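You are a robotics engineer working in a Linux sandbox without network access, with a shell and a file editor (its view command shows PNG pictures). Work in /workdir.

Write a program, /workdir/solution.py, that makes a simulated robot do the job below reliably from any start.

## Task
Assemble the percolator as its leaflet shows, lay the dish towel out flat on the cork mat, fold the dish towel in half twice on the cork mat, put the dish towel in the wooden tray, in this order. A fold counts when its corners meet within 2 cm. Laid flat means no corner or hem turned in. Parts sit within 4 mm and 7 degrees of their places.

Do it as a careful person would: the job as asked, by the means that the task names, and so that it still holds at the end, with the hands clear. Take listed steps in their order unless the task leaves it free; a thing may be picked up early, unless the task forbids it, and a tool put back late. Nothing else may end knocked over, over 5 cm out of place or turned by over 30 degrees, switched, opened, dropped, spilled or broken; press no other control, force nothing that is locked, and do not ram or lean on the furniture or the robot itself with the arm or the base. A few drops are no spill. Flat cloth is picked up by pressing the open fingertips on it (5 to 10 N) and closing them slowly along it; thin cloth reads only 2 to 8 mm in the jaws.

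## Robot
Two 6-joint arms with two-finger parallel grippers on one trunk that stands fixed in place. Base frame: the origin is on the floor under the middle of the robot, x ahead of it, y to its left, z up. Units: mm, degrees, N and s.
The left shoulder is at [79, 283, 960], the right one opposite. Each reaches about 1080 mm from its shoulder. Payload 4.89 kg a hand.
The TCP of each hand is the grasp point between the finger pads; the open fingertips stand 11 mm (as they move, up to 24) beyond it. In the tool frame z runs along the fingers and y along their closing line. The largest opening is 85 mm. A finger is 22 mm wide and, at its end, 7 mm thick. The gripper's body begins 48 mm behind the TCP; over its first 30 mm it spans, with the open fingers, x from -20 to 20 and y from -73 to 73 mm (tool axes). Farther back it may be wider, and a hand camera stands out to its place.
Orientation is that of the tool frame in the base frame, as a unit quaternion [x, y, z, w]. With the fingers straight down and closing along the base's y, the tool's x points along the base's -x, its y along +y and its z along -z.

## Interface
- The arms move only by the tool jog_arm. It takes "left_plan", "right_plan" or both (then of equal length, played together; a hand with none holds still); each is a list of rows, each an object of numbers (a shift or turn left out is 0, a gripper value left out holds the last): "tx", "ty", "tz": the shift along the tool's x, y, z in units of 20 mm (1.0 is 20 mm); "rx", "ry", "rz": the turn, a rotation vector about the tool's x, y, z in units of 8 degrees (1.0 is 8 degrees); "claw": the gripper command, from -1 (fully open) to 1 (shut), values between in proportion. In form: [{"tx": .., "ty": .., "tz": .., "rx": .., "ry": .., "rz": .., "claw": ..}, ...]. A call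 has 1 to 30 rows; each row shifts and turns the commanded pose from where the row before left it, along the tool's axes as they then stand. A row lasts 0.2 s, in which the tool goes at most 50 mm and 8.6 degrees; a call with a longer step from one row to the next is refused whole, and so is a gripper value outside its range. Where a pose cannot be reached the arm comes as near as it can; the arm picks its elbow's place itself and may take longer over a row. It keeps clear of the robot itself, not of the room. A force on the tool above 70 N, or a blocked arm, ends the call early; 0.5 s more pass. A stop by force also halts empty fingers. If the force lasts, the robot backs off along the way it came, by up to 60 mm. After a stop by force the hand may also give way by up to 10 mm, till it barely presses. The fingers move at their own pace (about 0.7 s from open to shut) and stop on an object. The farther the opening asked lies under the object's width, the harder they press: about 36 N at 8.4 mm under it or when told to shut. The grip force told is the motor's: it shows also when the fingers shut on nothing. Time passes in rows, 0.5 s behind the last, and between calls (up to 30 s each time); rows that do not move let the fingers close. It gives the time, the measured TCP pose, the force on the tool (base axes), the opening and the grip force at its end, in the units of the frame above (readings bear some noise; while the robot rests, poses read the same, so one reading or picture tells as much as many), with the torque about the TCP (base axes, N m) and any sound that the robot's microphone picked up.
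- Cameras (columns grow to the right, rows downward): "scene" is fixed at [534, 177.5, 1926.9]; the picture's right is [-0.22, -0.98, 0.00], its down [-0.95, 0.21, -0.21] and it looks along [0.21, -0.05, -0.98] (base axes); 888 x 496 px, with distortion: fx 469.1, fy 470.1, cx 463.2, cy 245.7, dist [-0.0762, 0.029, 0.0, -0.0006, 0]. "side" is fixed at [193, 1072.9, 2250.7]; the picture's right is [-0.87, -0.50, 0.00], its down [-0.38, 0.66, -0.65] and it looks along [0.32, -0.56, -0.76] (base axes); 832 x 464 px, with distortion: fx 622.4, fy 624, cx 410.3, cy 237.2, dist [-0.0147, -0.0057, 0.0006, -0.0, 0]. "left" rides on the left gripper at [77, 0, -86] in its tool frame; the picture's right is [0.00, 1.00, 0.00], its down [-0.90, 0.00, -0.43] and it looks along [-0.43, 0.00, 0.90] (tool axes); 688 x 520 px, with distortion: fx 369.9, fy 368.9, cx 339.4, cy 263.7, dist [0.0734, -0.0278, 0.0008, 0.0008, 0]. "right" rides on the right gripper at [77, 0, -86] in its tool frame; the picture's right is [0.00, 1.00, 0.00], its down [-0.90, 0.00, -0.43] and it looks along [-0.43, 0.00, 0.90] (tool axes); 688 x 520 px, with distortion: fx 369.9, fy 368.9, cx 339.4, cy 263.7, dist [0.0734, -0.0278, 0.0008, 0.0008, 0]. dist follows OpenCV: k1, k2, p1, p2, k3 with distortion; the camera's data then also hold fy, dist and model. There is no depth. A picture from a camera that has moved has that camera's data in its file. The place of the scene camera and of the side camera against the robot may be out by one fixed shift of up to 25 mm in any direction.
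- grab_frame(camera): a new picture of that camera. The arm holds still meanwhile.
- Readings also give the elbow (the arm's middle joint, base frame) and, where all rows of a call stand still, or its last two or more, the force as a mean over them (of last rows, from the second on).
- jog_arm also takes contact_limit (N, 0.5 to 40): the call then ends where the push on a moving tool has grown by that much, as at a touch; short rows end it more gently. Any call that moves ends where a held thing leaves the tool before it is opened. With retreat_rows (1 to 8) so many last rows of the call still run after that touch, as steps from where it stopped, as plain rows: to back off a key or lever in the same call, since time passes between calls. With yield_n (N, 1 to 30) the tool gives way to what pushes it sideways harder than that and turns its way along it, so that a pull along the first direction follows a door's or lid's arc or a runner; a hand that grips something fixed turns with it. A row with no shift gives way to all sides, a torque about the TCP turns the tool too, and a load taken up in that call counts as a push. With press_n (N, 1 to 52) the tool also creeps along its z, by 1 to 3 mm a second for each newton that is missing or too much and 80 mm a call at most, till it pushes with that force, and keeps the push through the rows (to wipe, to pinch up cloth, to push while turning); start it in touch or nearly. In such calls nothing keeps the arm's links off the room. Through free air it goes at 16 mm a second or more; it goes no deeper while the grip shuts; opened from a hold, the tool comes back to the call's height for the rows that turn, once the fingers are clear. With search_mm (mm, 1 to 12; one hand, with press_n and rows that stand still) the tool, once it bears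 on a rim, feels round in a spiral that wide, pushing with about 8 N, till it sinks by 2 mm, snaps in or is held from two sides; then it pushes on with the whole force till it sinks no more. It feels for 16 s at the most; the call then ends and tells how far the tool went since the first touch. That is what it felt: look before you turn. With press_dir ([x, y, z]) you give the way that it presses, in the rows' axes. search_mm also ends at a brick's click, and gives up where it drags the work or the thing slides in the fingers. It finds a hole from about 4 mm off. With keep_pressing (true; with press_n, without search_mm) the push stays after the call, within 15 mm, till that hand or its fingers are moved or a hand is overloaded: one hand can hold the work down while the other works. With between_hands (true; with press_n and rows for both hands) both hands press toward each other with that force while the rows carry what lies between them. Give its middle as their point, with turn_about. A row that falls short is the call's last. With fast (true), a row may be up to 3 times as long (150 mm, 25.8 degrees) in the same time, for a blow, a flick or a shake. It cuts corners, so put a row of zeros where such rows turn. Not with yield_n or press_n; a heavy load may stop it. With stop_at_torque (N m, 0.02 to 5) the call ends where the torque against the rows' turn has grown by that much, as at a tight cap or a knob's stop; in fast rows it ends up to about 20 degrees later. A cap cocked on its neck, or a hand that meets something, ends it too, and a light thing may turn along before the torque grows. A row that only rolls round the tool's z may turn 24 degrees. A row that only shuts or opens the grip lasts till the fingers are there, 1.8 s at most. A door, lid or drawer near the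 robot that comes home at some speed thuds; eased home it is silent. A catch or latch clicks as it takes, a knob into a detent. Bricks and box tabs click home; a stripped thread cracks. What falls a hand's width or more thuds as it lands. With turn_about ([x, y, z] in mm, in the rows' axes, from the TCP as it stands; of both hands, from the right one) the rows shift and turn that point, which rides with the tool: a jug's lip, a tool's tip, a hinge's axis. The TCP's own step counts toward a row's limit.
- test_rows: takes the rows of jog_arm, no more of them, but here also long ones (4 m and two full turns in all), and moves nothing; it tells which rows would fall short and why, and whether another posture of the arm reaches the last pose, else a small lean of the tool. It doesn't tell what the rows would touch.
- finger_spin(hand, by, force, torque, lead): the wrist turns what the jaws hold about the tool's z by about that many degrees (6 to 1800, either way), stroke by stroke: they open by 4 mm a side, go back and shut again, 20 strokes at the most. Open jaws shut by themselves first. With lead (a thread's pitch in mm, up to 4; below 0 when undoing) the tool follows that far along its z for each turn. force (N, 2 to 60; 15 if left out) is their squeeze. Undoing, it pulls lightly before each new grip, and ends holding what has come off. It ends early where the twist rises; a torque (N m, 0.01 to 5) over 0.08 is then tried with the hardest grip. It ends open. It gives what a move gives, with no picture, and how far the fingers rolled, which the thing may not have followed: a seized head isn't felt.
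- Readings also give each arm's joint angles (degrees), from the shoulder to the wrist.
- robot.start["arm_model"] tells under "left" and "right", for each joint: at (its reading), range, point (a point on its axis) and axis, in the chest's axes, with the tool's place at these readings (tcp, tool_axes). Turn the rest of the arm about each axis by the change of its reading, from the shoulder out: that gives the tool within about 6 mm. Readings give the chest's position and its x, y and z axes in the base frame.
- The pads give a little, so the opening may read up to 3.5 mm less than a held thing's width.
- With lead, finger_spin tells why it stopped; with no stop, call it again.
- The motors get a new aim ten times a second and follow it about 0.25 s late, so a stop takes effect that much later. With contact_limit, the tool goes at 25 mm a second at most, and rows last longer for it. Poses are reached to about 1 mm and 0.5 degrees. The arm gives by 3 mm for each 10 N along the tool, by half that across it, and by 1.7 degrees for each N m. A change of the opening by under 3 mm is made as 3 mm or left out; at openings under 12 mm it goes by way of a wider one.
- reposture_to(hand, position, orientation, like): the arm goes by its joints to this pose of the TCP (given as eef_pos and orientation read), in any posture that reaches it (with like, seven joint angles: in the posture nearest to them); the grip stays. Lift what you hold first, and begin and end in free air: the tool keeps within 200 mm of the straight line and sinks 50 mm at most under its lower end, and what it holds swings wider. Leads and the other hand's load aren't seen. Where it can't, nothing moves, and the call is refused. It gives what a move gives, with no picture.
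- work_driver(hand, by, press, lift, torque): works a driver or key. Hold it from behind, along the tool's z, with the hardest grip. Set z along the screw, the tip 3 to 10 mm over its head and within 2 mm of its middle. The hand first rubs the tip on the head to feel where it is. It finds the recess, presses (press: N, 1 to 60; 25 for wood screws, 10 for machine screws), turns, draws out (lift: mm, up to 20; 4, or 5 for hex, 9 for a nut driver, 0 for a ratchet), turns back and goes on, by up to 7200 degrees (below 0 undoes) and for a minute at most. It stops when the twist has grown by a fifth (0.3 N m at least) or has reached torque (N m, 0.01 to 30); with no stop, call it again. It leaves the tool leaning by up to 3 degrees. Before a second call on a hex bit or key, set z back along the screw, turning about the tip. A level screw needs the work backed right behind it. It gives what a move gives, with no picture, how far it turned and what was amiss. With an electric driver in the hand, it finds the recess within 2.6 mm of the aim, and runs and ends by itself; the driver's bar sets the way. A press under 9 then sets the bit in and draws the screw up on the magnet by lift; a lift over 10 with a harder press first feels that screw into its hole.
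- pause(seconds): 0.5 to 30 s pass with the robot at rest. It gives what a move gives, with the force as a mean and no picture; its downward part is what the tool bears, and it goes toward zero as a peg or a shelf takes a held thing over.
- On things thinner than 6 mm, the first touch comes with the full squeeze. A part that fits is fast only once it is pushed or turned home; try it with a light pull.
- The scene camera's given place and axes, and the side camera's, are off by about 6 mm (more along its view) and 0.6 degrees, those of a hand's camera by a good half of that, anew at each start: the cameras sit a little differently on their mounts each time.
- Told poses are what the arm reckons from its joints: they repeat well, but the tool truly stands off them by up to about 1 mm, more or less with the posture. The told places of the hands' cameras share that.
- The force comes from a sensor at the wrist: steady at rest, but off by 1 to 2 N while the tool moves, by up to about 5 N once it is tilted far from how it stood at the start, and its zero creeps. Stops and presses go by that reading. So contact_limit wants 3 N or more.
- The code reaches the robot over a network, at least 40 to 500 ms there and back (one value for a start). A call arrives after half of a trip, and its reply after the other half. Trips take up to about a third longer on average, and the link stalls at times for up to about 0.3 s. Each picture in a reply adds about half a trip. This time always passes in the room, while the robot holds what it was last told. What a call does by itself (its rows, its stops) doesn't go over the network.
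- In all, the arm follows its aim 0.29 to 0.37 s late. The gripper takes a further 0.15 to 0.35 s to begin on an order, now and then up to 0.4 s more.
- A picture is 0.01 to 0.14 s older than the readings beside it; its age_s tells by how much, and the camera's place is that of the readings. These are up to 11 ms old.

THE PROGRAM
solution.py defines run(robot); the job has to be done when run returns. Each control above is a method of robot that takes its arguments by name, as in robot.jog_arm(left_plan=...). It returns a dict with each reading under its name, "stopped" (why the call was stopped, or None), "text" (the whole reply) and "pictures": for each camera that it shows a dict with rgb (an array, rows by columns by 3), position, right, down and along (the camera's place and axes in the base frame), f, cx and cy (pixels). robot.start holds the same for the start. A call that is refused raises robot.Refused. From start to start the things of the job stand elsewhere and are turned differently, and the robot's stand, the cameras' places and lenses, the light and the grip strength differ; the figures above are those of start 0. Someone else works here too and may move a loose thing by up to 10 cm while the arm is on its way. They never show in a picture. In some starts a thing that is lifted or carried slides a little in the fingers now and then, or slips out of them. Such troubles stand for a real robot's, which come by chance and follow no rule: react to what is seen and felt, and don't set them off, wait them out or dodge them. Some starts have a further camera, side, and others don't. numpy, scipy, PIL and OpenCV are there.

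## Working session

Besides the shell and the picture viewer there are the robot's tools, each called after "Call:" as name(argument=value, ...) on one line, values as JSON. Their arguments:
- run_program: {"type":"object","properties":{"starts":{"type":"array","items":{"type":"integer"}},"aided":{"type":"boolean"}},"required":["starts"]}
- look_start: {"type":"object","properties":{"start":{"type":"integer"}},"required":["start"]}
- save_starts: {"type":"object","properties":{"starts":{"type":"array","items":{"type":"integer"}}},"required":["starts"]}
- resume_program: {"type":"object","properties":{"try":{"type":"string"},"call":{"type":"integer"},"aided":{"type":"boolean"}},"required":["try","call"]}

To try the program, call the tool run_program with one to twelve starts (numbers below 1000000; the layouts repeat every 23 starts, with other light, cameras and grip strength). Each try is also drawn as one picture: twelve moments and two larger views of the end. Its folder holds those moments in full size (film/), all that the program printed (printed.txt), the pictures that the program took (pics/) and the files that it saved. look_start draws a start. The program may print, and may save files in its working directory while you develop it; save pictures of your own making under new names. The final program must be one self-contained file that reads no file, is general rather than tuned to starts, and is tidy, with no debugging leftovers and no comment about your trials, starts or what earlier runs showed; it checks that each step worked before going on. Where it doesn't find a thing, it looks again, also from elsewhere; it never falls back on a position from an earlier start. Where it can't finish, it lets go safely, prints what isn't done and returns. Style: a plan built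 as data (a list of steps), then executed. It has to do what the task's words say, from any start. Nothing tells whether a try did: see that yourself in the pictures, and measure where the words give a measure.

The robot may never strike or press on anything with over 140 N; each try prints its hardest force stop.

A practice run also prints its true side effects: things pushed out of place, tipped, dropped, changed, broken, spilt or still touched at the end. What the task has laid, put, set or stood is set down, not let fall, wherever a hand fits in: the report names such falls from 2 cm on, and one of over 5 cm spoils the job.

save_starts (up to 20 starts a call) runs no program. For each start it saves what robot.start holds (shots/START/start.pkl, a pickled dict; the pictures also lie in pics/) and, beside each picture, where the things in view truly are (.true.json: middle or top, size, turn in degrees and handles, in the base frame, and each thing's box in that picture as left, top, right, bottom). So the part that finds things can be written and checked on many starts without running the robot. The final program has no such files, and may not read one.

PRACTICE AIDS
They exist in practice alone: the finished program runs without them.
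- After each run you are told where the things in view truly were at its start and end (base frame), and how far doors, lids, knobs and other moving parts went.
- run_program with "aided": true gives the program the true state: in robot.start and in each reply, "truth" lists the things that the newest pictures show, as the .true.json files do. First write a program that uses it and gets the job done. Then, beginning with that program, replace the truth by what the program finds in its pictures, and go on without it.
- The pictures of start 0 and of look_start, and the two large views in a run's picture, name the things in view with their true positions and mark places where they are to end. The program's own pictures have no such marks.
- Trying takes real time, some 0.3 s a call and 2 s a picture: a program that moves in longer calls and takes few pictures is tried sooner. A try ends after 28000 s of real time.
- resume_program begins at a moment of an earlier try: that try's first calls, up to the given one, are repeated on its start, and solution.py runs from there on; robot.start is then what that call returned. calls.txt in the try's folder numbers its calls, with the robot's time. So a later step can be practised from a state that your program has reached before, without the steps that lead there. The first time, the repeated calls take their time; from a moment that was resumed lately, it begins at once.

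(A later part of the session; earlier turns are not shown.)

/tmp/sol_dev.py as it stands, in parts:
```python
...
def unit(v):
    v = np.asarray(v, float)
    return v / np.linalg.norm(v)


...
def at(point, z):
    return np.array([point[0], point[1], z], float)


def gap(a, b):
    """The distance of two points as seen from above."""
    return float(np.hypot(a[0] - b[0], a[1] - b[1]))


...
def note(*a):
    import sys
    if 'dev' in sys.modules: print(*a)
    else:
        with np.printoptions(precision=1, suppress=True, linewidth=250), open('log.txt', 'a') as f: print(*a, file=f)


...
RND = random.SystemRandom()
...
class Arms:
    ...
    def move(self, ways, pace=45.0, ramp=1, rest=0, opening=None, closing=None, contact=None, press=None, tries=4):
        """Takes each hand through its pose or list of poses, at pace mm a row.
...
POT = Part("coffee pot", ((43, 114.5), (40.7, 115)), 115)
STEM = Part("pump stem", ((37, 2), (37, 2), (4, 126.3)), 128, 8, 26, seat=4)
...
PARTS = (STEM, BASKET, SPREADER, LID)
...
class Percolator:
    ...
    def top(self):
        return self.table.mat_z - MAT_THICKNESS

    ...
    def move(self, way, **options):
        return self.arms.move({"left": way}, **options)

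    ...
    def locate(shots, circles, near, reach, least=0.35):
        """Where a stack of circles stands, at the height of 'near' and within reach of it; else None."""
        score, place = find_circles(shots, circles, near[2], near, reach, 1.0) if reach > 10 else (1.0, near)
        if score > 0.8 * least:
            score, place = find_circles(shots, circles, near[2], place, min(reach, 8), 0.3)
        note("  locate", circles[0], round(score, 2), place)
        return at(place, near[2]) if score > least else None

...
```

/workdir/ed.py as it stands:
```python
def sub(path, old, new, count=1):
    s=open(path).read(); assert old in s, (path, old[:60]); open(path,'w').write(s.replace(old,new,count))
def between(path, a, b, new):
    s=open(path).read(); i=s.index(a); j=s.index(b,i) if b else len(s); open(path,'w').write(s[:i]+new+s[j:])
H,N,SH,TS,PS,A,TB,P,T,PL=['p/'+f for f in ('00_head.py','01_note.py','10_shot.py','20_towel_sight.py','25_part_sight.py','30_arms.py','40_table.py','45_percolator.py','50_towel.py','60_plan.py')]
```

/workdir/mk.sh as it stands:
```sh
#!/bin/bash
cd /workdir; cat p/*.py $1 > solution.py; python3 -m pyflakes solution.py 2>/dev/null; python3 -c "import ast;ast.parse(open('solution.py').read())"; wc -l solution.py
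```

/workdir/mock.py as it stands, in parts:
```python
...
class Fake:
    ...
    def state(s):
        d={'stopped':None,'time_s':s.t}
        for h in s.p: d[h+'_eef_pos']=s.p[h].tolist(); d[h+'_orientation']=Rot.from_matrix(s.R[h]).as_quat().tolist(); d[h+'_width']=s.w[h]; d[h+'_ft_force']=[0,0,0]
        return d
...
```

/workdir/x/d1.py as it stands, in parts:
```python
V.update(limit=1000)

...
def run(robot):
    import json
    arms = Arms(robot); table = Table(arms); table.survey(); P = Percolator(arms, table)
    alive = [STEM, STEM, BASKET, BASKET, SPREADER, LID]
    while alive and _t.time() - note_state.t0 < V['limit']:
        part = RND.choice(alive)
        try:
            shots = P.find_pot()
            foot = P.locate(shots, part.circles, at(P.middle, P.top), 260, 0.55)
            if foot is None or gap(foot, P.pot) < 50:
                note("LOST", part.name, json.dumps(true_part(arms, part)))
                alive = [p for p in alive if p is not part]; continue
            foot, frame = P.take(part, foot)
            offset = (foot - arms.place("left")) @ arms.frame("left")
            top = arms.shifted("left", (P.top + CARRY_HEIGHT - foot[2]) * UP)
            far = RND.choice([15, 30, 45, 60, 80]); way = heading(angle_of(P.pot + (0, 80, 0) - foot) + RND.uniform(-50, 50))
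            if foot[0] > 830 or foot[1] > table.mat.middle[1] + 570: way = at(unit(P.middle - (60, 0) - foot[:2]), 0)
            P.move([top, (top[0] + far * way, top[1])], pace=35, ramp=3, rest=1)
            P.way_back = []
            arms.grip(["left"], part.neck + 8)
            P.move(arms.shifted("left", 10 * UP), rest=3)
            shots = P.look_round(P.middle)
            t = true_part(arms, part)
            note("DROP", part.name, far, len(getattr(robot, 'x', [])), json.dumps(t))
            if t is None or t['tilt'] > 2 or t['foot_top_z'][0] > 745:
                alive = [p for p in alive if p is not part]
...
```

Call:
run_program(starts=[100,101,102,103,104,105,106,107], aided=true)

```text
start 100: the program crashed; ended at 64 s after 36 calls; force stops 0; side effects: none; picture: runs/049_start100/film.png
truly, at the start (base frame, mm): coffee pot middle [930.0, 507.0, 797.0], turned 98.0 degrees; pump stem middle [639.0, 560.0, 804.0], turned 67.0 degrees; coffee basket middle [625.0, 428.0, 758.0], turned 107.0 degrees; spreader plate middle [761.0, 448.0, 746.0], turned 117.0 degrees; coffee pot lid middle [767.0, 607.0, 759.0], turned 120.0 degrees; dish towel middle [803.0, 46.0, 768.0], its own corners [[675.0, 40.0, 762.0], [773.0, 29.0, 755.0], [961.0, 14.0, 750.0], [798.0, -49.0, 745.0]], 20% lying open; cork mat top [810.0, 90.0, 744.0], turned -90.0 degrees; wooden tray top [790.0, -333.0, 746.0], turned -90.0 degrees
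truly, at the end (base frame, mm): coffee pot middle [930.0, 507.0, 797.0], turned 98.0 degrees; pump stem middle [639.0, 560.0, 804.0], turned 67.0 degrees; coffee basket middle [702.0, 407.0, 758.0], turned 117.0 degrees; spreader plate middle [761.0, 448.0, 746.0], turned 117.0 degrees; coffee pot lid middle [767.0, 607.0, 759.0], turned 120.0 degrees; dish towel middle [803.0, 46.0, 768.0], its own corners [[675.0, 40.0, 762.0], [773.0, 29.0, 755.0], [961.0, 14.0, 750.0], [798.0, -49.0, 745.0]], 20% lying open; cork mat top [810.0, 90.0, 744.0], turned -90.0 degrees; wooden tray top [790.0, -333.0, 746.0], turned -90.0 degrees; wooden tray middle [790.0, -333.0, 757.0], turned -90.0 degrees; percolator leaflet middle [1132.0, 267.0, 873.0], turned -87.0 degrees
Traceback (most recent call last):
  File "solution.py", line 1764, in run
    note("DROP", part.name, far, len(getattr(robot, 'x', [])), json.dumps(t))
                                 ~~~^^^^^^^^^^^^^^^^^^^^^^^^^
TypeError: object of type 'function' has no len()

start 101: the program crashed; ended at 66 s after 36 calls; force stops 0; side effects: none; picture: runs/049_start101/film.png
truly, at the start (base frame, mm): coffee pot middle [903.0, 345.0, 797.0], turned -7.0 degrees; pump stem middle [661.0, 485.0, 804.0], turned -21.0 degrees; coffee basket middle [664.0, 331.0, 758.0], turned -50.0 degrees; spreader plate middle [762.0, 335.0, 746.0], turned 112.0 degrees; coffee pot lid middle [873.0, 476.0, 759.0], turned -108.0 degrees; dish towel middle [829.0, -75.0, 769.0], its own corners [[714.0, -47.0, 745.0], [814.0, -79.0, 752.0], [969.0, -115.0, 746.0], [810.0, -158.0, 745.0]], 19% lying open; cork mat top [810.0, -10.0, 744.0], turned -90.0 degrees; wooden tray top [790.0, -433.0, 746.0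], turned -90.0 degrees; wooden tray middle [790.0, -433.0, 757.0], turned -90.0 degrees
truly, at the end (base frame, mm): coffee pot middle [903.0, 345.0, 797.0], turned -7.0 degrees; pump stem middle [661.0, 485.0, 804.0], turned -21.0 degrees; coffee basket middle [692.0, 406.0, 758.0], turned -68.0 degrees; spreader plate middle [762.0, 335.0, 746.0], turned 112.0 degrees; coffee pot lid middle [873.0, 476.0, 759.0], turned -108.0 degrees; dish towel middle [829.0, -75.0, 769.0], its own corners [[714.0, -47.0, 745.0], [814.0, -79.0, 752.0], [969.0, -115.0, 746.0], [810.0, -158.0, 745.0]], 19% lying open; cork mat top [810.0, -10.0, 744.0], turned -90.0 degrees; wooden tray top [790.0, -433.0, 746.0], turned -90.0 degrees; wooden tray middle [790.0, -433.0, 757.0], turned -90.0 degrees; percolator leaflet middle [1129.0, 212.0, 873.0], turned -88.0 degrees
Traceback (most recent call last):
  File "solution.py", line 1764, in run
    note("DROP", part.name, far, len(getattr(robot, 'x', [])), json.dumps(t))
                                 ~~~^^^^^^^^^^^^^^^^^^^^^^^^^
TypeError: object of type 'function' has no len()

start 102: the program crashed; ended at 52 s after 36 calls; force stops 0; side effects: none; picture: runs/049_start102/film.png
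truly, at the start (base frame, mm): coffee pot middle [936.0, 398.0, 797.0], turned -148.0 degrees; pump stem middle [664.0, 463.0, 804.0], turned -159.0 degrees; coffee basket middle [772.0, 534.0, 758.0], turned -158.0 degrees; spreader plate middle [678.0, 348.0, 746.0], turned 71.0 degrees; coffee pot lid middle [789.0, 417.0, 759.0], turned -177.0 degrees; dish towel middle [833.0, 55.0, 766.0], its own corners [[706.0, 19.0, 745.0], [811.0, 37.0, 745.0], [981.0, 49.0, 745.0], [867.0, 104.0, 745.0]], 18% lying open; cork mat top [810.0, -10.0, 744.0], turned -90.0 degrees; wooden tray top [790.0, -433.0, 746.0], turned -90.0 degrees
truly, at the end (base frame, mm): coffee pot middle [936.0, 398.0, 797.0], turned -148.0 degrees; pump stem middle [664.0, 463.0, 804.0], turned -159.0 degrees; coffee basket middle [806.0, 564.0, 758.0], turned -147.0 degrees; spreader plate middle [678.0, 348.0, 746.0], turned 71.0 degrees; coffee pot lid middle [789.0, 417.0, 759.0], turned -177.0 degrees; dish towel middle [833.0, 55.0, 766.0], its own corners [[706.0, 19.0, 745.0], [811.0, 37.0, 745.0], [981.0, 49.0, 745.0], [867.0, 104.0, 745.0]], 18% lying open; cork mat top [810.0, -10.0, 744.0], turned -90.0 degrees; wooden tray top [790.0, -433.0, 746.0], turned -90.0 degrees; wooden tray middle [790.0, -433.0, 757.0], turned -90.0 degrees; percolator leaflet middle [1140.0, 138.0, 873.0], turned -89.0 degrees
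Traceback (most recent call last):
  File "solution.py", line 1764, in run
    note("DROP", part.name, far, len(getattr(robot, 'x', [])), json.dumps(t))
                                 ~~~^^^^^^^^^^^^^^^^^^^^^^^^^
TypeError: object of type 'function' has no len()

start 103: the program crashed; ended at 62 s after 36 calls; force stops 0; side effects: none; picture: runs/049_start103/film.png
truly, at the start (base frame, mm): coffee pot middle [918.0, 437.0, 797.0], turned 87.0 degrees; pump stem middle [661.0, 491.0, 804.0], turned -82.0 degrees; coffee basket middle [669.0, 351.0, 758.0], turned 126.0 degrees; spreader plate middle [775.0, 357.0, 746.0], turned -79.0 degrees; coffee pot lid middle [787.0, 477.0, 759.0], turned 50.0 degrees; dish towel middle [812.0, -35.0, 767.0], its own corners [[683.0, -23.0, 754.0], [784.0, -34.0, 745.0], [950.0, -41.0, 747.0], [787.0, -86.0, 782.0]], 20% lying open; cork mat top [810.0, -10.0, 744.0], turned -90.0 degrees; wooden tray top [790.0, -433.0, 746.0], turned -90.0 degrees
truly, at the end (base frame, mm): coffee pot middle [918.0, 437.0, 797.0], turned 87.0 degrees; pump stem middle [661.0, 491.0, 804.0], turned -82.0 degrees; coffee basket middle [669.0, 351.0, 758.0], turned 126.0 degrees; spreader plate middle [775.0, 357.0, 746.0], turned -79.0 degrees; coffee pot lid middle [802.0, 477.0, 759.0], turned 52.0 degrees; dish towel middle [812.0, -35.0, 767.0], its own corners [[683.0, -23.0, 754.0], [784.0, -34.0, 745.0], [950.0, -41.0, 747.0], [787.0, -86.0, 782.0]], 20% lying open; cork mat top [810.0, -10.0, 744.0], turned -90.0 degrees; wooden tray top [790.0, -433.0, 746.0], turned -90.0 degrees; wooden tray middle [790.0, -433.0, 757.0], turned -90.0 degrees; percolator leaflet middle [1133.0, 181.0, 873.0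], turned -87.0 degrees
Traceback (most recent call last):
  File "solution.py", line 1764, in run
    note("DROP", part.name, far, len(getattr(robot, 'x', [])), json.dumps(t))
                                 ~~~^^^^^^^^^^^^^^^^^^^^^^^^^
TypeError: object of type 'function' has no len()

start 104: the program crashed; ended at 55 s after 36 calls; force stops 0; side effects: none; picture: runs/049_start104/film.png
truly, at the start (base frame, mm): coffee pot middle [929.0, 339.0, 797.0], turned -35.0 degrees; pump stem middle [627.0, 490.0, 804.0], turned 150.0 degrees; coffee basket middle [677.0, 357.0, 758.0], turned 164.0 degrees; spreader plate middle [771.0, 349.0, 746.0], turned -56.0 degrees; coffee pot lid middle [807.0, 512.0, 759.0], turned -106.0 degrees; dish towel middle [825.0, -29.0, 770.0], its own corners [[702.0, 0.0, 746.0], [800.0, -46.0, 746.0], [954.0, -68.0, 747.0], [772.0, -41.0, 803.0]], 18% lying open; cork mat top [810.0, -10.0, 744.0], turned -90.0 degrees; wooden tray top [790.0, -433.0, 746.0], turned -90.0 degrees
truly, at the end (base frame, mm): coffee pot middle [929.0, 339.0, 797.0], turned -35.0 degrees; pump stem middle [627.0, 490.0, 804.0], turned 150.0 degrees; coffee basket middle [677.0, 357.0, 758.0], turned 164.0 degrees; spreader plate middle [782.0, 394.0, 746.0], turned -67.0 degrees; coffee pot lid middle [807.0, 512.0, 759.0], turned -106.0 degrees; dish towel middle [825.0, -29.0, 770.0], its own corners [[702.0, 0.0, 746.0], [800.0, -46.0, 746.0], [954.0, -68.0, 747.0], [772.0, -41.0, 803.0]], 18% lying open; cork mat top [810.0, -10.0, 744.0], turned -90.0 degrees; wooden tray top [790.0, -433.0, 746.0], turned -90.0 degrees; wooden tray middle [790.0, -433.0, 757.0], turned -90.0 degrees; percolator leaflet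 middle [1125.0, 175.0, 873.0], turned -90.0 degrees
Traceback (most recent call last):
  File "solution.py", line 1764, in run
    note("DROP", part.name, far, len(getattr(robot, 'x', [])), json.dumps(t))
                                 ~~~^^^^^^^^^^^^^^^^^^^^^^^^^
TypeError: object of type 'function' has no len()

start 105: the program crashed; ended at 54 s after 36 calls; force stops 0; side effects: none; picture: runs/049_start105/film.png
truly, at the start (base frame, mm): coffee pot middle [922.0, 369.0, 797.0], turned -37.0 degrees; pump stem middle [682.0, 469.0, 804.0], turned -139.0 degrees; coffee basket middle [657.0, 360.0, 758.0], turned -56.0 degrees; spreader plate middle [783.0, 362.0, 746.0], turned -99.0 degrees; coffee pot lid middle [814.0, 513.0, 759.0], turned 93.0 degrees; dish towel middle [805.0, 20.0, 765.0], its own corners [[667.0, 53.0, 749.0], [764.0, 37.0, 745.0], [933.0, 13.0, 747.0], [764.0, 4.0, 804.0]], 21% lying open; cork mat top [810.0, -10.0, 744.0], turned -90.0 degrees; wooden tray top [790.0, -433.0, 746.0], turned -90.0 degrees
truly, at the end (base frame, mm): coffee pot middle [922.0, 369.0, 797.0], turned -37.0 degrees; pump stem middle [718.0, 479.0, 804.0], turned -143.0 degrees; coffee basket middle [657.0, 360.0, 758.0], turned -56.0 degrees; spreader plate middle [783.0, 362.0, 746.0], turned -99.0 degrees; coffee pot lid middle [814.0, 513.0, 759.0], turned 93.0 degrees; dish towel middle [805.0, 20.0, 765.0], its own corners [[667.0, 53.0, 749.0], [764.0, 37.0, 745.0], [933.0, 13.0, 747.0], [764.0, 4.0, 804.0]], 21% lying open; wooden tray top [790.0, -433.0, 746.0], turned -90.0 degrees; wooden tray middle [790.0, -433.0, 757.0], turned -90.0 degrees
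Traceback (most recent call last):
  File "solution.py", line 1764, in run
    note("DROP", part.name, far, len(getattr(robot, 'x', [])), json.dumps(t))
                                 ~~~^^^^^^^^^^^^^^^^^^^^^^^^^
TypeError: object of type 'function' has no len()

start 106: the program crashed; ended at 54 s after 36 calls; force stops 0; side effects: none; picture: runs/049_start106/film.png
truly, at the start (base frame, mm): coffee pot middle [891.0, 314.0, 797.0], turned -15.0 degrees; pump stem middle [723.0, 445.0, 804.0], turned -17.0 degrees; coffee basket middle [633.0, 307.0, 758.0], turned -15.0 degrees; spreader plate middle [730.0, 344.0, 746.0], turned 110.0 degrees; coffee pot lid middle [833.0, 438.0, 759.0], turned -87.0 degrees; dish towel middle [849.0, -154.0, 766.0], its own corners [[733.0, -100.0, 759.0], [814.0, -141.0, 745.0], [985.0, -183.0, 745.0], [802.0, -185.0, 797.0]], 17% lying open; cork mat top [810.0, -60.0, 744.0], turned -90.0 degrees; wooden tray top [790.0, -483.0, 746.0], turned -90.0 degrees
truly, at the end (base frame, mm): coffee pot middle [891.0, 314.0, 797.0], turned -15.0 degrees; pump stem middle [723.0, 445.0, 804.0], turned -17.0 degrees; coffee basket middle [671.0, 327.0, 758.0], turned -27.0 degrees; spreader plate middle [730.0, 344.0, 746.0], turned 110.0 degrees; coffee pot lid middle [833.0, 438.0, 759.0], turned -87.0 degrees; dish towel middle [849.0, -154.0, 766.0], its own corners [[733.0, -100.0, 759.0], [814.0, -141.0, 745.0], [985.0, -183.0, 745.0], [802.0, -185.0, 797.0]], 17% lying open; cork mat top [810.0, -60.0, 744.0], turned -90.0 degrees; wooden tray top [790.0, -483.0, 746.0], turned -90.0 degrees; wooden tray middle [790.0, -483.0, 757.0], turned -90.0 degrees; percolator leaflet middle [1129.0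, 77.0, 873.0], turned -91.0 degrees
Traceback (most recent call last):
  File "solution.py", line 1764, in run
    note("DROP", part.name, far, len(getattr(robot, 'x', [])), json.dumps(t))
                                 ~~~^^^^^^^^^^^^^^^^^^^^^^^^^
TypeError: object of type 'function' has no len()

start 107: the program crashed; ended at 54 s after 36 calls; force stops 0; side effects: none; picture: runs/049_start107/film.png
truly, at the start (base frame, mm): coffee pot middle [942.0, 317.0, 797.0], turned -10.0 degrees; pump stem middle [716.0, 504.0, 804.0], turned 6.0 degrees; coffee basket middle [696.0, 409.0, 758.0], turned -68.0 degrees; spreader plate middle [788.0, 336.0, 746.0], turned 70.0 degrees; coffee pot lid middle [850.0, 467.0, 759.0], turned -58.0 degrees; dish towel middle [824.0, -51.0, 769.0], its own corners [[687.0, -38.0, 747.0], [792.0, -63.0, 745.0], [955.0, -72.0, 745.0], [782.0, -22.0, 772.0]], 16% lying open; cork mat top [810.0, -10.0, 744.0], turned -90.0 degrees; wooden tray top [790.0, -433.0, 746.0], turned -90.0 degrees
truly, at the end (base frame, mm): coffee pot middle [942.0, 317.0, 797.0], turned -10.0 degrees; pump stem middle [716.0, 504.0, 804.0], turned 6.0 degrees; coffee basket middle [725.0, 416.0, 758.0], turned -70.0 degrees; spreader plate middle [788.0, 336.0, 746.0], turned 70.0 degrees; coffee pot lid middle [850.0, 467.0, 759.0], turned -58.0 degrees; dish towel middle [824.0, -51.0, 769.0], its own corners [[687.0, -38.0, 747.0], [792.0, -63.0, 745.0], [955.0, -72.0, 745.0], [782.0, -22.0, 772.0]], 16% lying open; cork mat top [810.0, -10.0, 744.0], turned -90.0 degrees; wooden tray top [790.0, -433.0, 746.0], turned -90.0 degrees; wooden tray middle [790.0, -433.0, 757.0], turned -90.0 degrees; percolator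 leaflet middle [1145.0, 150.0, 873.0], turned -90.0 degrees
Traceback (most recent call last):
  File "solution.py", line 1764, in run
    note("DROP", part.name, far, len(getattr(robot, 'x', [])), json.dumps(t))
                                 ~~~^^^^^^^^^^^^^^^^^^^^^^^^^
TypeError: object of type 'function' has no len()
```

```bash
cd /workdir && python3 - <<'EOF'
from ed import *
sub('x/d1.py', "far, len(getattr(robot, 'x', [])), json", "round(far), json")
sub('x/d1.py', '''            P.move([top, (top[0] + far''', '''            R = {p.name: r for p, r in zip((*PARTS, POT), (37, 29, 29, 45, 43))}
            others = [t for t in everything if t['name'] in R and t['name'] not in (part.name, STEM.name)]
            if others and RND.random() < 0.7:
                o = min(others, key=lambda t: gap(t['centre'], foot) + RND.uniform(0, 60) + 60 * (t['name'] == POT.name))
                far = gap(o['centre'], foot) - R[o['name']] - R[part.name] + RND.uniform(5, 45); way = at(unit(o['centre'][:2] - foot[:2]), 0)
                note("AIM", o['name'])
            P.move([top, (top[0] + far''')
sub('x/d1.py', '''            foot = P.locate(shots''', '''            everything = arms.state.get('truth', [])
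            foot = P.locate(shots''')
sub('x/d1.py', 'limit=1000', 'limit=800')
EOF
./mk.sh x/d1.py; grep -n "truth" p/*.py | head
```

```text
1782 solution.py
p/01_note.py:21:    for t in arms.state.get('truth', []):
p/01_note.py:26:    note('TOWEL', tag, 'no truth')
p/01_note.py:35:    for t in arms.state.get('truth', []):
p/01_note.py:37:    for t in arms.state.get('truth', []):
```

Call:
run_program(starts=[100,101,102,103,104,105,107,108,109,110], aided=true)

```text
start 100: the program ran to its end; ended at 269 s after 152 calls; force stops 0; side effects: perc lid was dropped, not set down; picture: runs/050_start100/film.png
truly, at the start (base frame, mm): coffee pot middle [930.0, 507.0, 797.0], turned 98.0 degrees; pump stem middle [639.0, 560.0, 804.0], turned 67.0 degrees; coffee basket middle [625.0, 428.0, 758.0], turned 107.0 degrees; spreader plate middle [761.0, 448.0, 746.0], turned 117.0 degrees; coffee pot lid middle [767.0, 607.0, 759.0], turned 120.0 degrees; dish towel middle [803.0, 46.0, 768.0], its own corners [[675.0, 40.0, 762.0], [773.0, 29.0, 755.0], [961.0, 14.0, 750.0], [798.0, -49.0, 745.0]], 20% lying open; cork mat top [810.0, 90.0, 744.0], turned -90.0 degrees; wooden tray top [790.0, -333.0, 746.0], turned -90.0 degrees
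truly, at the end (base frame, mm): coffee pot middle [930.0, 507.0, 797.0], turned 98.0 degrees; pump stem middle [678.0, 499.0, 804.0], turned 54.0 degrees; coffee basket middle [697.0, 417.0, 758.0], turned 111.0 degrees; spreader plate middle [761.0, 433.0, 746.0], turned 109.0 degrees; coffee pot lid middle [701.0, 553.0, 759.0], turned 72.0 degrees; dish towel middle [803.0, 46.0, 768.0], its own corners [[675.0, 40.0, 762.0], [773.0, 29.0, 755.0], [961.0, 14.0, 750.0], [798.0, -49.0, 745.0]], 20% lying open; cork mat top [810.0, 90.0, 744.0], turned -90.0 degrees; wooden tray top [790.0, -333.0, 746.0], turned -90.0 degrees; wooden tray middle [790.0, -333.0, 757.0], turned -90.0 degrees

start 101: the program ran to its end; ended at 378 s after 213 calls; force stops 0; side effects: none; picture: runs/050_start101/film.png
truly, at the start (base frame, mm): coffee pot middle [903.0, 345.0, 797.0], turned -7.0 degrees; pump stem middle [661.0, 485.0, 804.0], turned -21.0 degrees; coffee basket middle [664.0, 331.0, 758.0], turned -50.0 degrees; spreader plate middle [762.0, 335.0, 746.0], turned 112.0 degrees; coffee pot lid middle [873.0, 476.0, 759.0], turned -108.0 degrees; dish towel middle [829.0, -75.0, 769.0], its own corners [[714.0, -47.0, 745.0], [814.0, -79.0, 752.0], [969.0, -115.0, 746.0], [810.0, -158.0, 745.0]], 19% lying open; cork mat top [810.0, -10.0, 744.0], turned -90.0 degrees; wooden tray top [790.0, -433.0, 746.0], turned -90.0 degrees; wooden tray middle [790.0, -433.0, 757.0], turned -90.0 degrees
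truly, at the end (base frame, mm): coffee pot middle [903.0, 345.0, 797.0], turned -7.0 degrees; pump stem middle [651.0, 467.0, 760.0], turned 11.0 degrees; coffee basket middle [714.0, 386.0, 758.0], turned -57.0 degrees; spreader plate middle [771.0, 356.0, 759.0], turned 121.0 degrees; coffee pot lid middle [791.0, 405.0, 759.0], turned -122.0 degrees; dish towel middle [829.0, -75.0, 769.0], its own corners [[714.0, -47.0, 745.0], [814.0, -79.0, 752.0], [969.0, -115.0, 746.0], [810.0, -158.0, 745.0]], 19% lying open; cork mat top [810.0, -10.0, 744.0], turned -90.0 degrees; wooden tray top [790.0, -433.0, 746.0], turned -90.0 degrees; wooden tray middle [790.0, -433.0, 757.0], turned -90.0 degrees; percolator leaflet middle [1129.0, 212.0, 873.0], turned -88.0 degrees

start 102: the program ran to its end; ended at 337 s after 238 calls; force stops 0; side effects: perc lid was dropped, not set down; picture: runs/050_start102/film.png
truly, at the start (base frame, mm): coffee pot middle [936.0, 398.0, 797.0], turned -148.0 degrees; pump stem middle [664.0, 463.0, 804.0], turned -159.0 degrees; coffee basket middle [772.0, 534.0, 758.0], turned -158.0 degrees; spreader plate middle [678.0, 348.0, 746.0], turned 71.0 degrees; coffee pot lid middle [789.0, 417.0, 759.0], turned -177.0 degrees; dish towel middle [833.0, 55.0, 766.0], its own corners [[706.0, 19.0, 745.0], [811.0, 37.0, 745.0], [981.0, 49.0, 745.0], [867.0, 104.0, 745.0]], 18% lying open; cork mat top [810.0, -10.0, 744.0], turned -90.0 degrees; wooden tray top [790.0, -433.0, 746.0], turned -90.0 degrees
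truly, at the end (base frame, mm): coffee pot middle [936.0, 398.0, 797.0], turned -148.0 degrees; pump stem middle [620.0, 388.0, 760.0], turned 3.0 degrees; coffee basket middle [826.0, 561.0, 758.0], turned -142.0 degrees; spreader plate middle [729.0, 381.0, 746.0], turned 79.0 degrees; coffee pot lid middle [800.0, 554.0, 779.0], turned -160.0 degrees; dish towel middle [833.0, 55.0, 766.0], its own corners [[706.0, 19.0, 745.0], [811.0, 37.0, 745.0], [981.0, 49.0, 745.0], [867.0, 104.0, 745.0]], 18% lying open; cork mat top [810.0, -10.0, 744.0], turned -90.0 degrees; wooden tray top [790.0, -433.0, 746.0], turned -90.0 degrees; wooden tray middle [790.0, -433.0, 757.0], turned -90.0 degrees

start 103: the program ran to its end; ended at 216 s after 127 calls; force stops 0; side effects: none; picture: runs/050_start103/film.png
truly, at the start (base frame, mm): coffee pot middle [918.0, 437.0, 797.0], turned 87.0 degrees; pump stem middle [661.0, 491.0, 804.0], turned -82.0 degrees; coffee basket middle [669.0, 351.0, 758.0], turned 126.0 degrees; spreader plate middle [775.0, 357.0, 746.0], turned -79.0 degrees; coffee pot lid middle [787.0, 477.0, 759.0], turned 50.0 degrees; dish towel middle [812.0, -35.0, 767.0], its own corners [[683.0, -23.0, 754.0], [784.0, -34.0, 745.0], [950.0, -41.0, 747.0], [787.0, -86.0, 782.0]], 20% lying open; cork mat top [810.0, -10.0, 744.0], turned -90.0 degrees; wooden tray top [790.0, -433.0, 746.0], turned -90.0 degrees
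truly, at the end (base frame, mm): coffee pot middle [918.0, 437.0, 797.0], turned 87.0 degrees; pump stem middle [640.0, 514.0, 760.0], turned 152.0 degrees; coffee basket middle [707.0, 355.0, 758.0], turned 134.0 degrees; spreader plate middle [774.0, 406.0, 746.0], turned -105.0 degrees; coffee pot lid middle [783.0, 455.0, 762.0], turned 53.0 degrees; dish towel middle [812.0, -35.0, 767.0], its own corners [[683.0, -23.0, 754.0], [784.0, -34.0, 745.0], [950.0, -41.0, 747.0], [787.0, -86.0, 782.0]], 20% lying open; cork mat top [810.0, -10.0, 744.0], turned -90.0 degrees; wooden tray top [790.0, -433.0, 746.0], turned -90.0 degrees; wooden tray middle [790.0, -433.0, 757.0], turned -90.0 degrees

start 104: the program ran to its end; ended at 251 s after 166 calls; force stops 0; side effects: perc stem on the floor; picture: runs/050_start104/film.png
truly, at the start (base frame, mm): coffee pot middle [929.0, 339.0, 797.0], turned -35.0 degrees; pump stem middle [627.0, 490.0, 804.0], turned 150.0 degrees; coffee basket middle [677.0, 357.0, 758.0], turned 164.0 degrees; spreader plate middle [771.0, 349.0, 746.0], turned -56.0 degrees; coffee pot lid middle [807.0, 512.0, 759.0], turned -106.0 degrees; dish towel middle [825.0, -29.0, 770.0], its own corners [[702.0, 0.0, 746.0], [800.0, -46.0, 746.0], [954.0, -68.0, 747.0], [772.0, -41.0, 803.0]], 18% lying open; cork mat top [810.0, -10.0, 744.0], turned -90.0 degrees; wooden tray top [790.0, -433.0, 746.0], turned -90.0 degrees
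truly, at the end (base frame, mm): coffee pot middle [929.0, 339.0, 797.0], turned -35.0 degrees; pump stem middle [196.0, 361.0, 64.0], turned 62.0 degrees; coffee basket middle [714.0, 355.0, 758.0], turned 156.0 degrees; spreader plate middle [780.0, 306.0, 746.0], turned 112.0 degrees; coffee pot lid middle [781.0, 427.0, 759.0], turned -114.0 degrees; dish towel middle [825.0, -29.0, 770.0], its own corners [[702.0, 0.0, 746.0], [800.0, -46.0, 746.0], [954.0, -68.0, 747.0], [772.0, -41.0, 803.0]], 18% lying open; cork mat top [810.0, -10.0, 744.0], turned -90.0 degrees; wooden tray top [790.0, -433.0, 746.0], turned -90.0 degrees; wooden tray middle [790.0, -433.0, 757.0], turned -90.0 degrees; percolator leaflet middle [1125.0, 175.0, 873.0], turned -90.0 degrees

start 105: the program ran to its end; ended at 296 s after 198 calls; force stops 0; side effects: perc lid was dropped, not set down; picture: runs/050_start105/film.png
truly, at the start (base frame, mm): coffee pot middle [922.0, 369.0, 797.0], turned -37.0 degrees; pump stem middle [682.0, 469.0, 804.0], turned -139.0 degrees; coffee basket middle [657.0, 360.0, 758.0], turned -56.0 degrees; spreader plate middle [783.0, 362.0, 746.0], turned -99.0 degrees; coffee pot lid middle [814.0, 513.0, 759.0], turned 93.0 degrees; dish towel middle [805.0, 20.0, 765.0], its own corners [[667.0, 53.0, 749.0], [764.0, 37.0, 745.0], [933.0, 13.0, 747.0], [764.0, 4.0, 804.0]], 21% lying open; cork mat top [810.0, -10.0, 744.0], turned -90.0 degrees; wooden tray top [790.0, -433.0, 746.0], turned -90.0 degrees
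truly, at the end (base frame, mm): coffee pot middle [922.0, 369.0, 797.0], turned -37.0 degrees; pump stem middle [689.0, 508.0, 760.0], turned 152.0 degrees; coffee basket middle [688.0, 293.0, 760.0], turned -12.0 degrees; spreader plate middle [790.0, 440.0, 746.0], turned -107.0 degrees; coffee pot lid middle [820.0, 464.0, 766.0], turned 92.0 degrees; dish towel middle [805.0, 20.0, 765.0], its own corners [[667.0, 53.0, 749.0], [764.0, 37.0, 745.0], [933.0, 13.0, 747.0], [764.0, 4.0, 804.0]], 21% lying open; wooden tray top [790.0, -433.0, 746.0], turned -90.0 degrees; wooden tray middle [790.0, -433.0, 757.0], turned -90.0 degrees

start 107: the program ran to its end; ended at 435 s after 292 calls; force stops 0; side effects: perc stem on the floor; perc lid was dropped, not set down; picture: runs/050_start107/film.png
truly, at the start (base frame, mm): coffee pot middle [942.0, 317.0, 797.0], turned -10.0 degrees; pump stem middle [716.0, 504.0, 804.0], turned 6.0 degrees; coffee basket middle [696.0, 409.0, 758.0], turned -68.0 degrees; spreader plate middle [788.0, 336.0, 746.0], turned 70.0 degrees; coffee pot lid middle [850.0, 467.0, 759.0], turned -58.0 degrees; dish towel middle [824.0, -51.0, 769.0], its own corners [[687.0, -38.0, 747.0], [792.0, -63.0, 745.0], [955.0, -72.0, 745.0], [782.0, -22.0, 772.0]], 16% lying open; cork mat top [810.0, -10.0, 744.0], turned -90.0 degrees; wooden tray top [790.0, -433.0, 746.0], turned -90.0 degrees
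truly, at the end (base frame, mm): coffee pot middle [942.0, 317.0, 797.0], turned -10.0 degrees; pump stem middle [697.0, 777.0, 20.0], turned 50.0 degrees; coffee basket middle [670.0, 330.0, 769.0], turned -156.0 degrees; spreader plate middle [751.0, 361.0, 757.0], turned 53.0 degrees; coffee pot lid middle [772.0, 416.0, 759.0], turned -66.0 degrees; dish towel middle [824.0, -51.0, 769.0], its own corners [[687.0, -38.0, 747.0], [792.0, -63.0, 745.0], [955.0, -72.0, 745.0], [782.0, -22.0, 772.0]], 16% lying open; cork mat top [810.0, -10.0, 744.0], turned -90.0 degrees; wooden tray top [790.0, -433.0, 746.0], turned -90.0 degrees; wooden tray middle [790.0, -433.0, 757.0], turned -90.0 degrees

start 108: the program ran to its end; ended at 195 s after 132 calls; force stops 0; side effects: none; picture: runs/050_start108/film.png
truly, at the start (base frame, mm): coffee pot middle [918.0, 322.0, 797.0], turned 49.0 degrees; pump stem middle [707.0, 497.0, 804.0], turned 74.0 degrees; coffee basket middle [663.0, 364.0, 758.0], turned -157.0 degrees; spreader plate middle [784.0, 392.0, 746.0], turned 170.0 degrees; coffee pot lid middle [843.0, 506.0, 759.0], turned 86.0 degrees; dish towel middle [850.0, -49.0, 766.0], its own corners [[715.0, -16.0, 745.0], [800.0, -64.0, 745.0], [939.0, -98.0, 745.0], [803.0, -1.0, 758.0]], 20% lying open; cork mat top [810.0, -10.0, 744.0], turned -90.0 degrees; wooden tray top [790.0, -433.0, 746.0], turned -90.0 degrees
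truly, at the end (base frame, mm): coffee pot middle [918.0, 322.0, 797.0], turned 49.0 degrees; pump stem middle [651.0, 499.0, 760.0], turned -26.0 degrees; coffee basket middle [843.0, 357.0, 768.0], turned -173.0 degrees; spreader plate middle [851.0, 429.0, 746.0], turned 135.0 degrees; coffee pot lid middle [839.0, 521.0, 759.0], turned 102.0 degrees; dish towel middle [850.0, -49.0, 766.0], its own corners [[715.0, -16.0, 745.0], [800.0, -64.0, 745.0], [939.0, -98.0, 745.0], [803.0, -1.0, 758.0]], 20% lying open; cork mat top [810.0, -10.0, 744.0], turned -90.0 degrees; wooden tray top [790.0, -433.0, 746.0], turned -90.0 degrees; wooden tray middle [790.0, -433.0, 757.0], turned -90.0 degrees; percolator leaflet middle [1129.0, 122.0, 873.0], turned -88.0 degrees

start 109: the program ran to its end; ended at 128 s after 84 calls; force stops 0; side effects: none; picture: runs/050_start109/film.png
truly, at the start (base frame, mm): coffee pot middle [940.0, 421.0, 797.0], turned -125.0 degrees; pump stem middle [795.0, 514.0, 804.0], turned 50.0 degrees; coffee basket middle [695.0, 452.0, 758.0], turned 86.0 degrees; spreader plate middle [785.0, 401.0, 746.0], turned -49.0 degrees; coffee pot lid middle [930.0, 598.0, 759.0], turned 143.0 degrees; dish towel middle [835.0, 95.0, 766.0], its own corners [[714.0, 175.0, 756.0], [790.0, 110.0, 745.0], [929.0, 15.0, 745.0], [866.0, 146.0, 755.0]], 19% lying open; cork mat top [810.0, 90.0, 744.0], turned -90.0 degrees; wooden tray top [790.0, -333.0, 746.0], turned -90.0 degrees
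truly, at the end (base frame, mm): coffee pot middle [940.0, 421.0, 797.0], turned -125.0 degrees; pump stem middle [800.0, 581.0, 760.0], turned -24.0 degrees; coffee basket middle [739.0, 399.0, 759.0], turned 55.0 degrees; spreader plate middle [787.0, 399.0, 746.0], turned -49.0 degrees; coffee pot lid middle [794.0, 401.0, 779.0], turned 133.0 degrees; dish towel middle [835.0, 95.0, 766.0], its own corners [[714.0, 175.0, 756.0], [790.0, 110.0, 745.0], [929.0, 15.0, 745.0], [866.0, 146.0, 755.0]], 19% lying open; wooden tray top [790.0, -333.0, 746.0], turned -90.0 degrees; wooden tray middle [790.0, -333.0, 757.0], turned -90.0 degrees; percolator leaflet middle [1137.0, 239.0, 873.0], turned -90.0 degrees

start 110: the program ran to its end; ended at 318 s after 218 calls; force stops 0; side effects: none; picture: runs/050_start110/film.png
truly, at the start (base frame, mm): coffee pot middle [912.0, 325.0, 797.0], turned 146.0 degrees; pump stem middle [668.0, 346.0, 804.0], turned -88.0 degrees; coffee basket middle [670.0, 490.0, 758.0], turned 30.0 degrees; spreader plate middle [762.0, 361.0, 746.0], turned 87.0 degrees; coffee pot lid middle [814.0, 491.0, 759.0], turned -177.0 degrees; dish towel middle [777.0, -30.0, 769.0], its own corners [[662.0, 15.0, 745.0], [748.0, -22.0, 745.0], [883.0, -110.0, 745.0], [735.0, -7.0, 804.0]], 17% lying open; cork mat top [810.0, -10.0, 744.0], turned -90.0 degrees; wooden tray top [790.0, -433.0, 746.0], turned -90.0 degrees
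truly, at the end (base frame, mm): coffee pot middle [912.0, 325.0, 797.0], turned 146.0 degrees; pump stem middle [693.0, 370.0, 813.0], turned -87.0 degrees; coffee basket middle [682.0, 456.0, 758.0], turned 46.0 degrees; spreader plate middle [811.0, 427.0, 757.0], turned 137.0 degrees; coffee pot lid middle [798.0, 485.0, 759.0], turned 167.0 degrees; dish towel middle [777.0, -30.0, 769.0], its own corners [[662.0, 15.0, 745.0], [748.0, -22.0, 745.0], [883.0, -110.0, 745.0], [735.0, -7.0, 804.0]], 17% lying open; cork mat top [810.0, -10.0, 744.0], turned -90.0 degrees; wooden tray top [790.0, -433.0, 746.0], turned -90.0 degrees; wooden tray middle [790.0, -433.0, 757.0], turned -90.0 degrees; percolator leaflet middle [1127.0, 190.0, 873.0], turned -88.0 degrees
```

```bash
cd /workdir && cat > t_dr.py <<'EOF'
import glob,json,re,sys
for f in sorted(glob.glob(f'runs/{sys.argv[1]}_start*/log.txt')):
    out=[]; aim=''
    for l in open(f):
        if l.startswith('AIM'): aim='>'+l.split()[-1][:3]
        m=re.match(r'(DROP|LOST) (\D+?) (\d+ )?(\{.*|null)',l)
        if m:
            t=json.loads(m[4]); n=m[2].split()[-1][:3]
            out.append(('L:' if m[1]=='LOST' else '')+n+aim+('?' if t is None else '' if t['tilt']<1 and t['foot_top_z'][0]<745 else f"({t['tilt']},z{t['centre'][2]-740:.0f})")); aim=''
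        if l.startswith('TROUBLE'): out.append('!'+l[12:40].strip())
    print(f[14:17],*out)
EOF
python3 t_dr.py 050; grep -h "DROP pump" runs/050_start101/log.txt | tail -1
```

```text
100 bas>pla(3,z19) lid>pla(2,z21) ste>pla(8,z69) !fingers met something above !fingers met something above lid>pla(2,z21) L:pla lid lid(180,z19)
101 lid bas>pla ste>bas(105,z20) lid>pla(4,z22) !fingers met something above bas(43,z32) !fingers met something above !fingers met something above !fingers met something above !fingers met something above !fingers met something above !fingers met something above !fingers met something above pla>lid(28,z19)
102 ste ste>bas(105,z20) pla>lid bas lid lid lid>pla(2,z21) L:bas !fingers met something above lid>pla pla>lid(10,z11) lid>pla(2,z21) lid>pla(39,z39)
103 bas>pla(3,z19) !fingers missed the pump stem pla pla>lid(11,z11) lid>pla(4,z22) ste>bas(105,z20)
104 lid>pla(4,z22) ste>bas bas>pla(3,z19) ste>bas !fingers met something above L:ste !fingers met something above !fingers met something above !fingers met something above !fingers met something above pla(180,z6)
105 ste>bas(105,z20) pla>lid(25,z17) bas bas>pla(5,z20) lid>pla(2,z21) lid>pla lid>pla(2,z21) lid(2,z21) lid>pla(10,z26)
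107 lid bas>pla bas>pla ste>bas(105,z-720) bas(90,z29) pla>bas lid lid>pla(2,z21) lid>pla(2,z21) !fingers met something above !fingers met something above !fingers met something above lid>pla(4,z22) !fingers met something above !fingers met something above !fingers met something above !fingers met something above !fingers met something above pla>lid(25,z17)
108 pla>lid(157,z8) lid>pla(7,z24) ste bas>pla ste>pla(105,z20) bas>pla(90,z28)
109 ste>pla(105,z20) bas>pla(14,z25) lid>bas(34,z39) L:pla
110 bas bas>pla(3,z20) pla ste lid>pla(4,z22) !fingers met something above ste>bas(37,z73) !fingers met something above !fingers met something above !fingers met something above !fingers met something above !fingers met something above !fingers met something above pla>lid(25,z17)
DROP pump stem 113 {"name": "pump stem", "centre": [665.0, 465.0, 760.0], "size": [74.0, 74.0, 128.0], "yaw": 3.0, "tilt": 105, "foot_top_z": [699.0, 821.0]}
```

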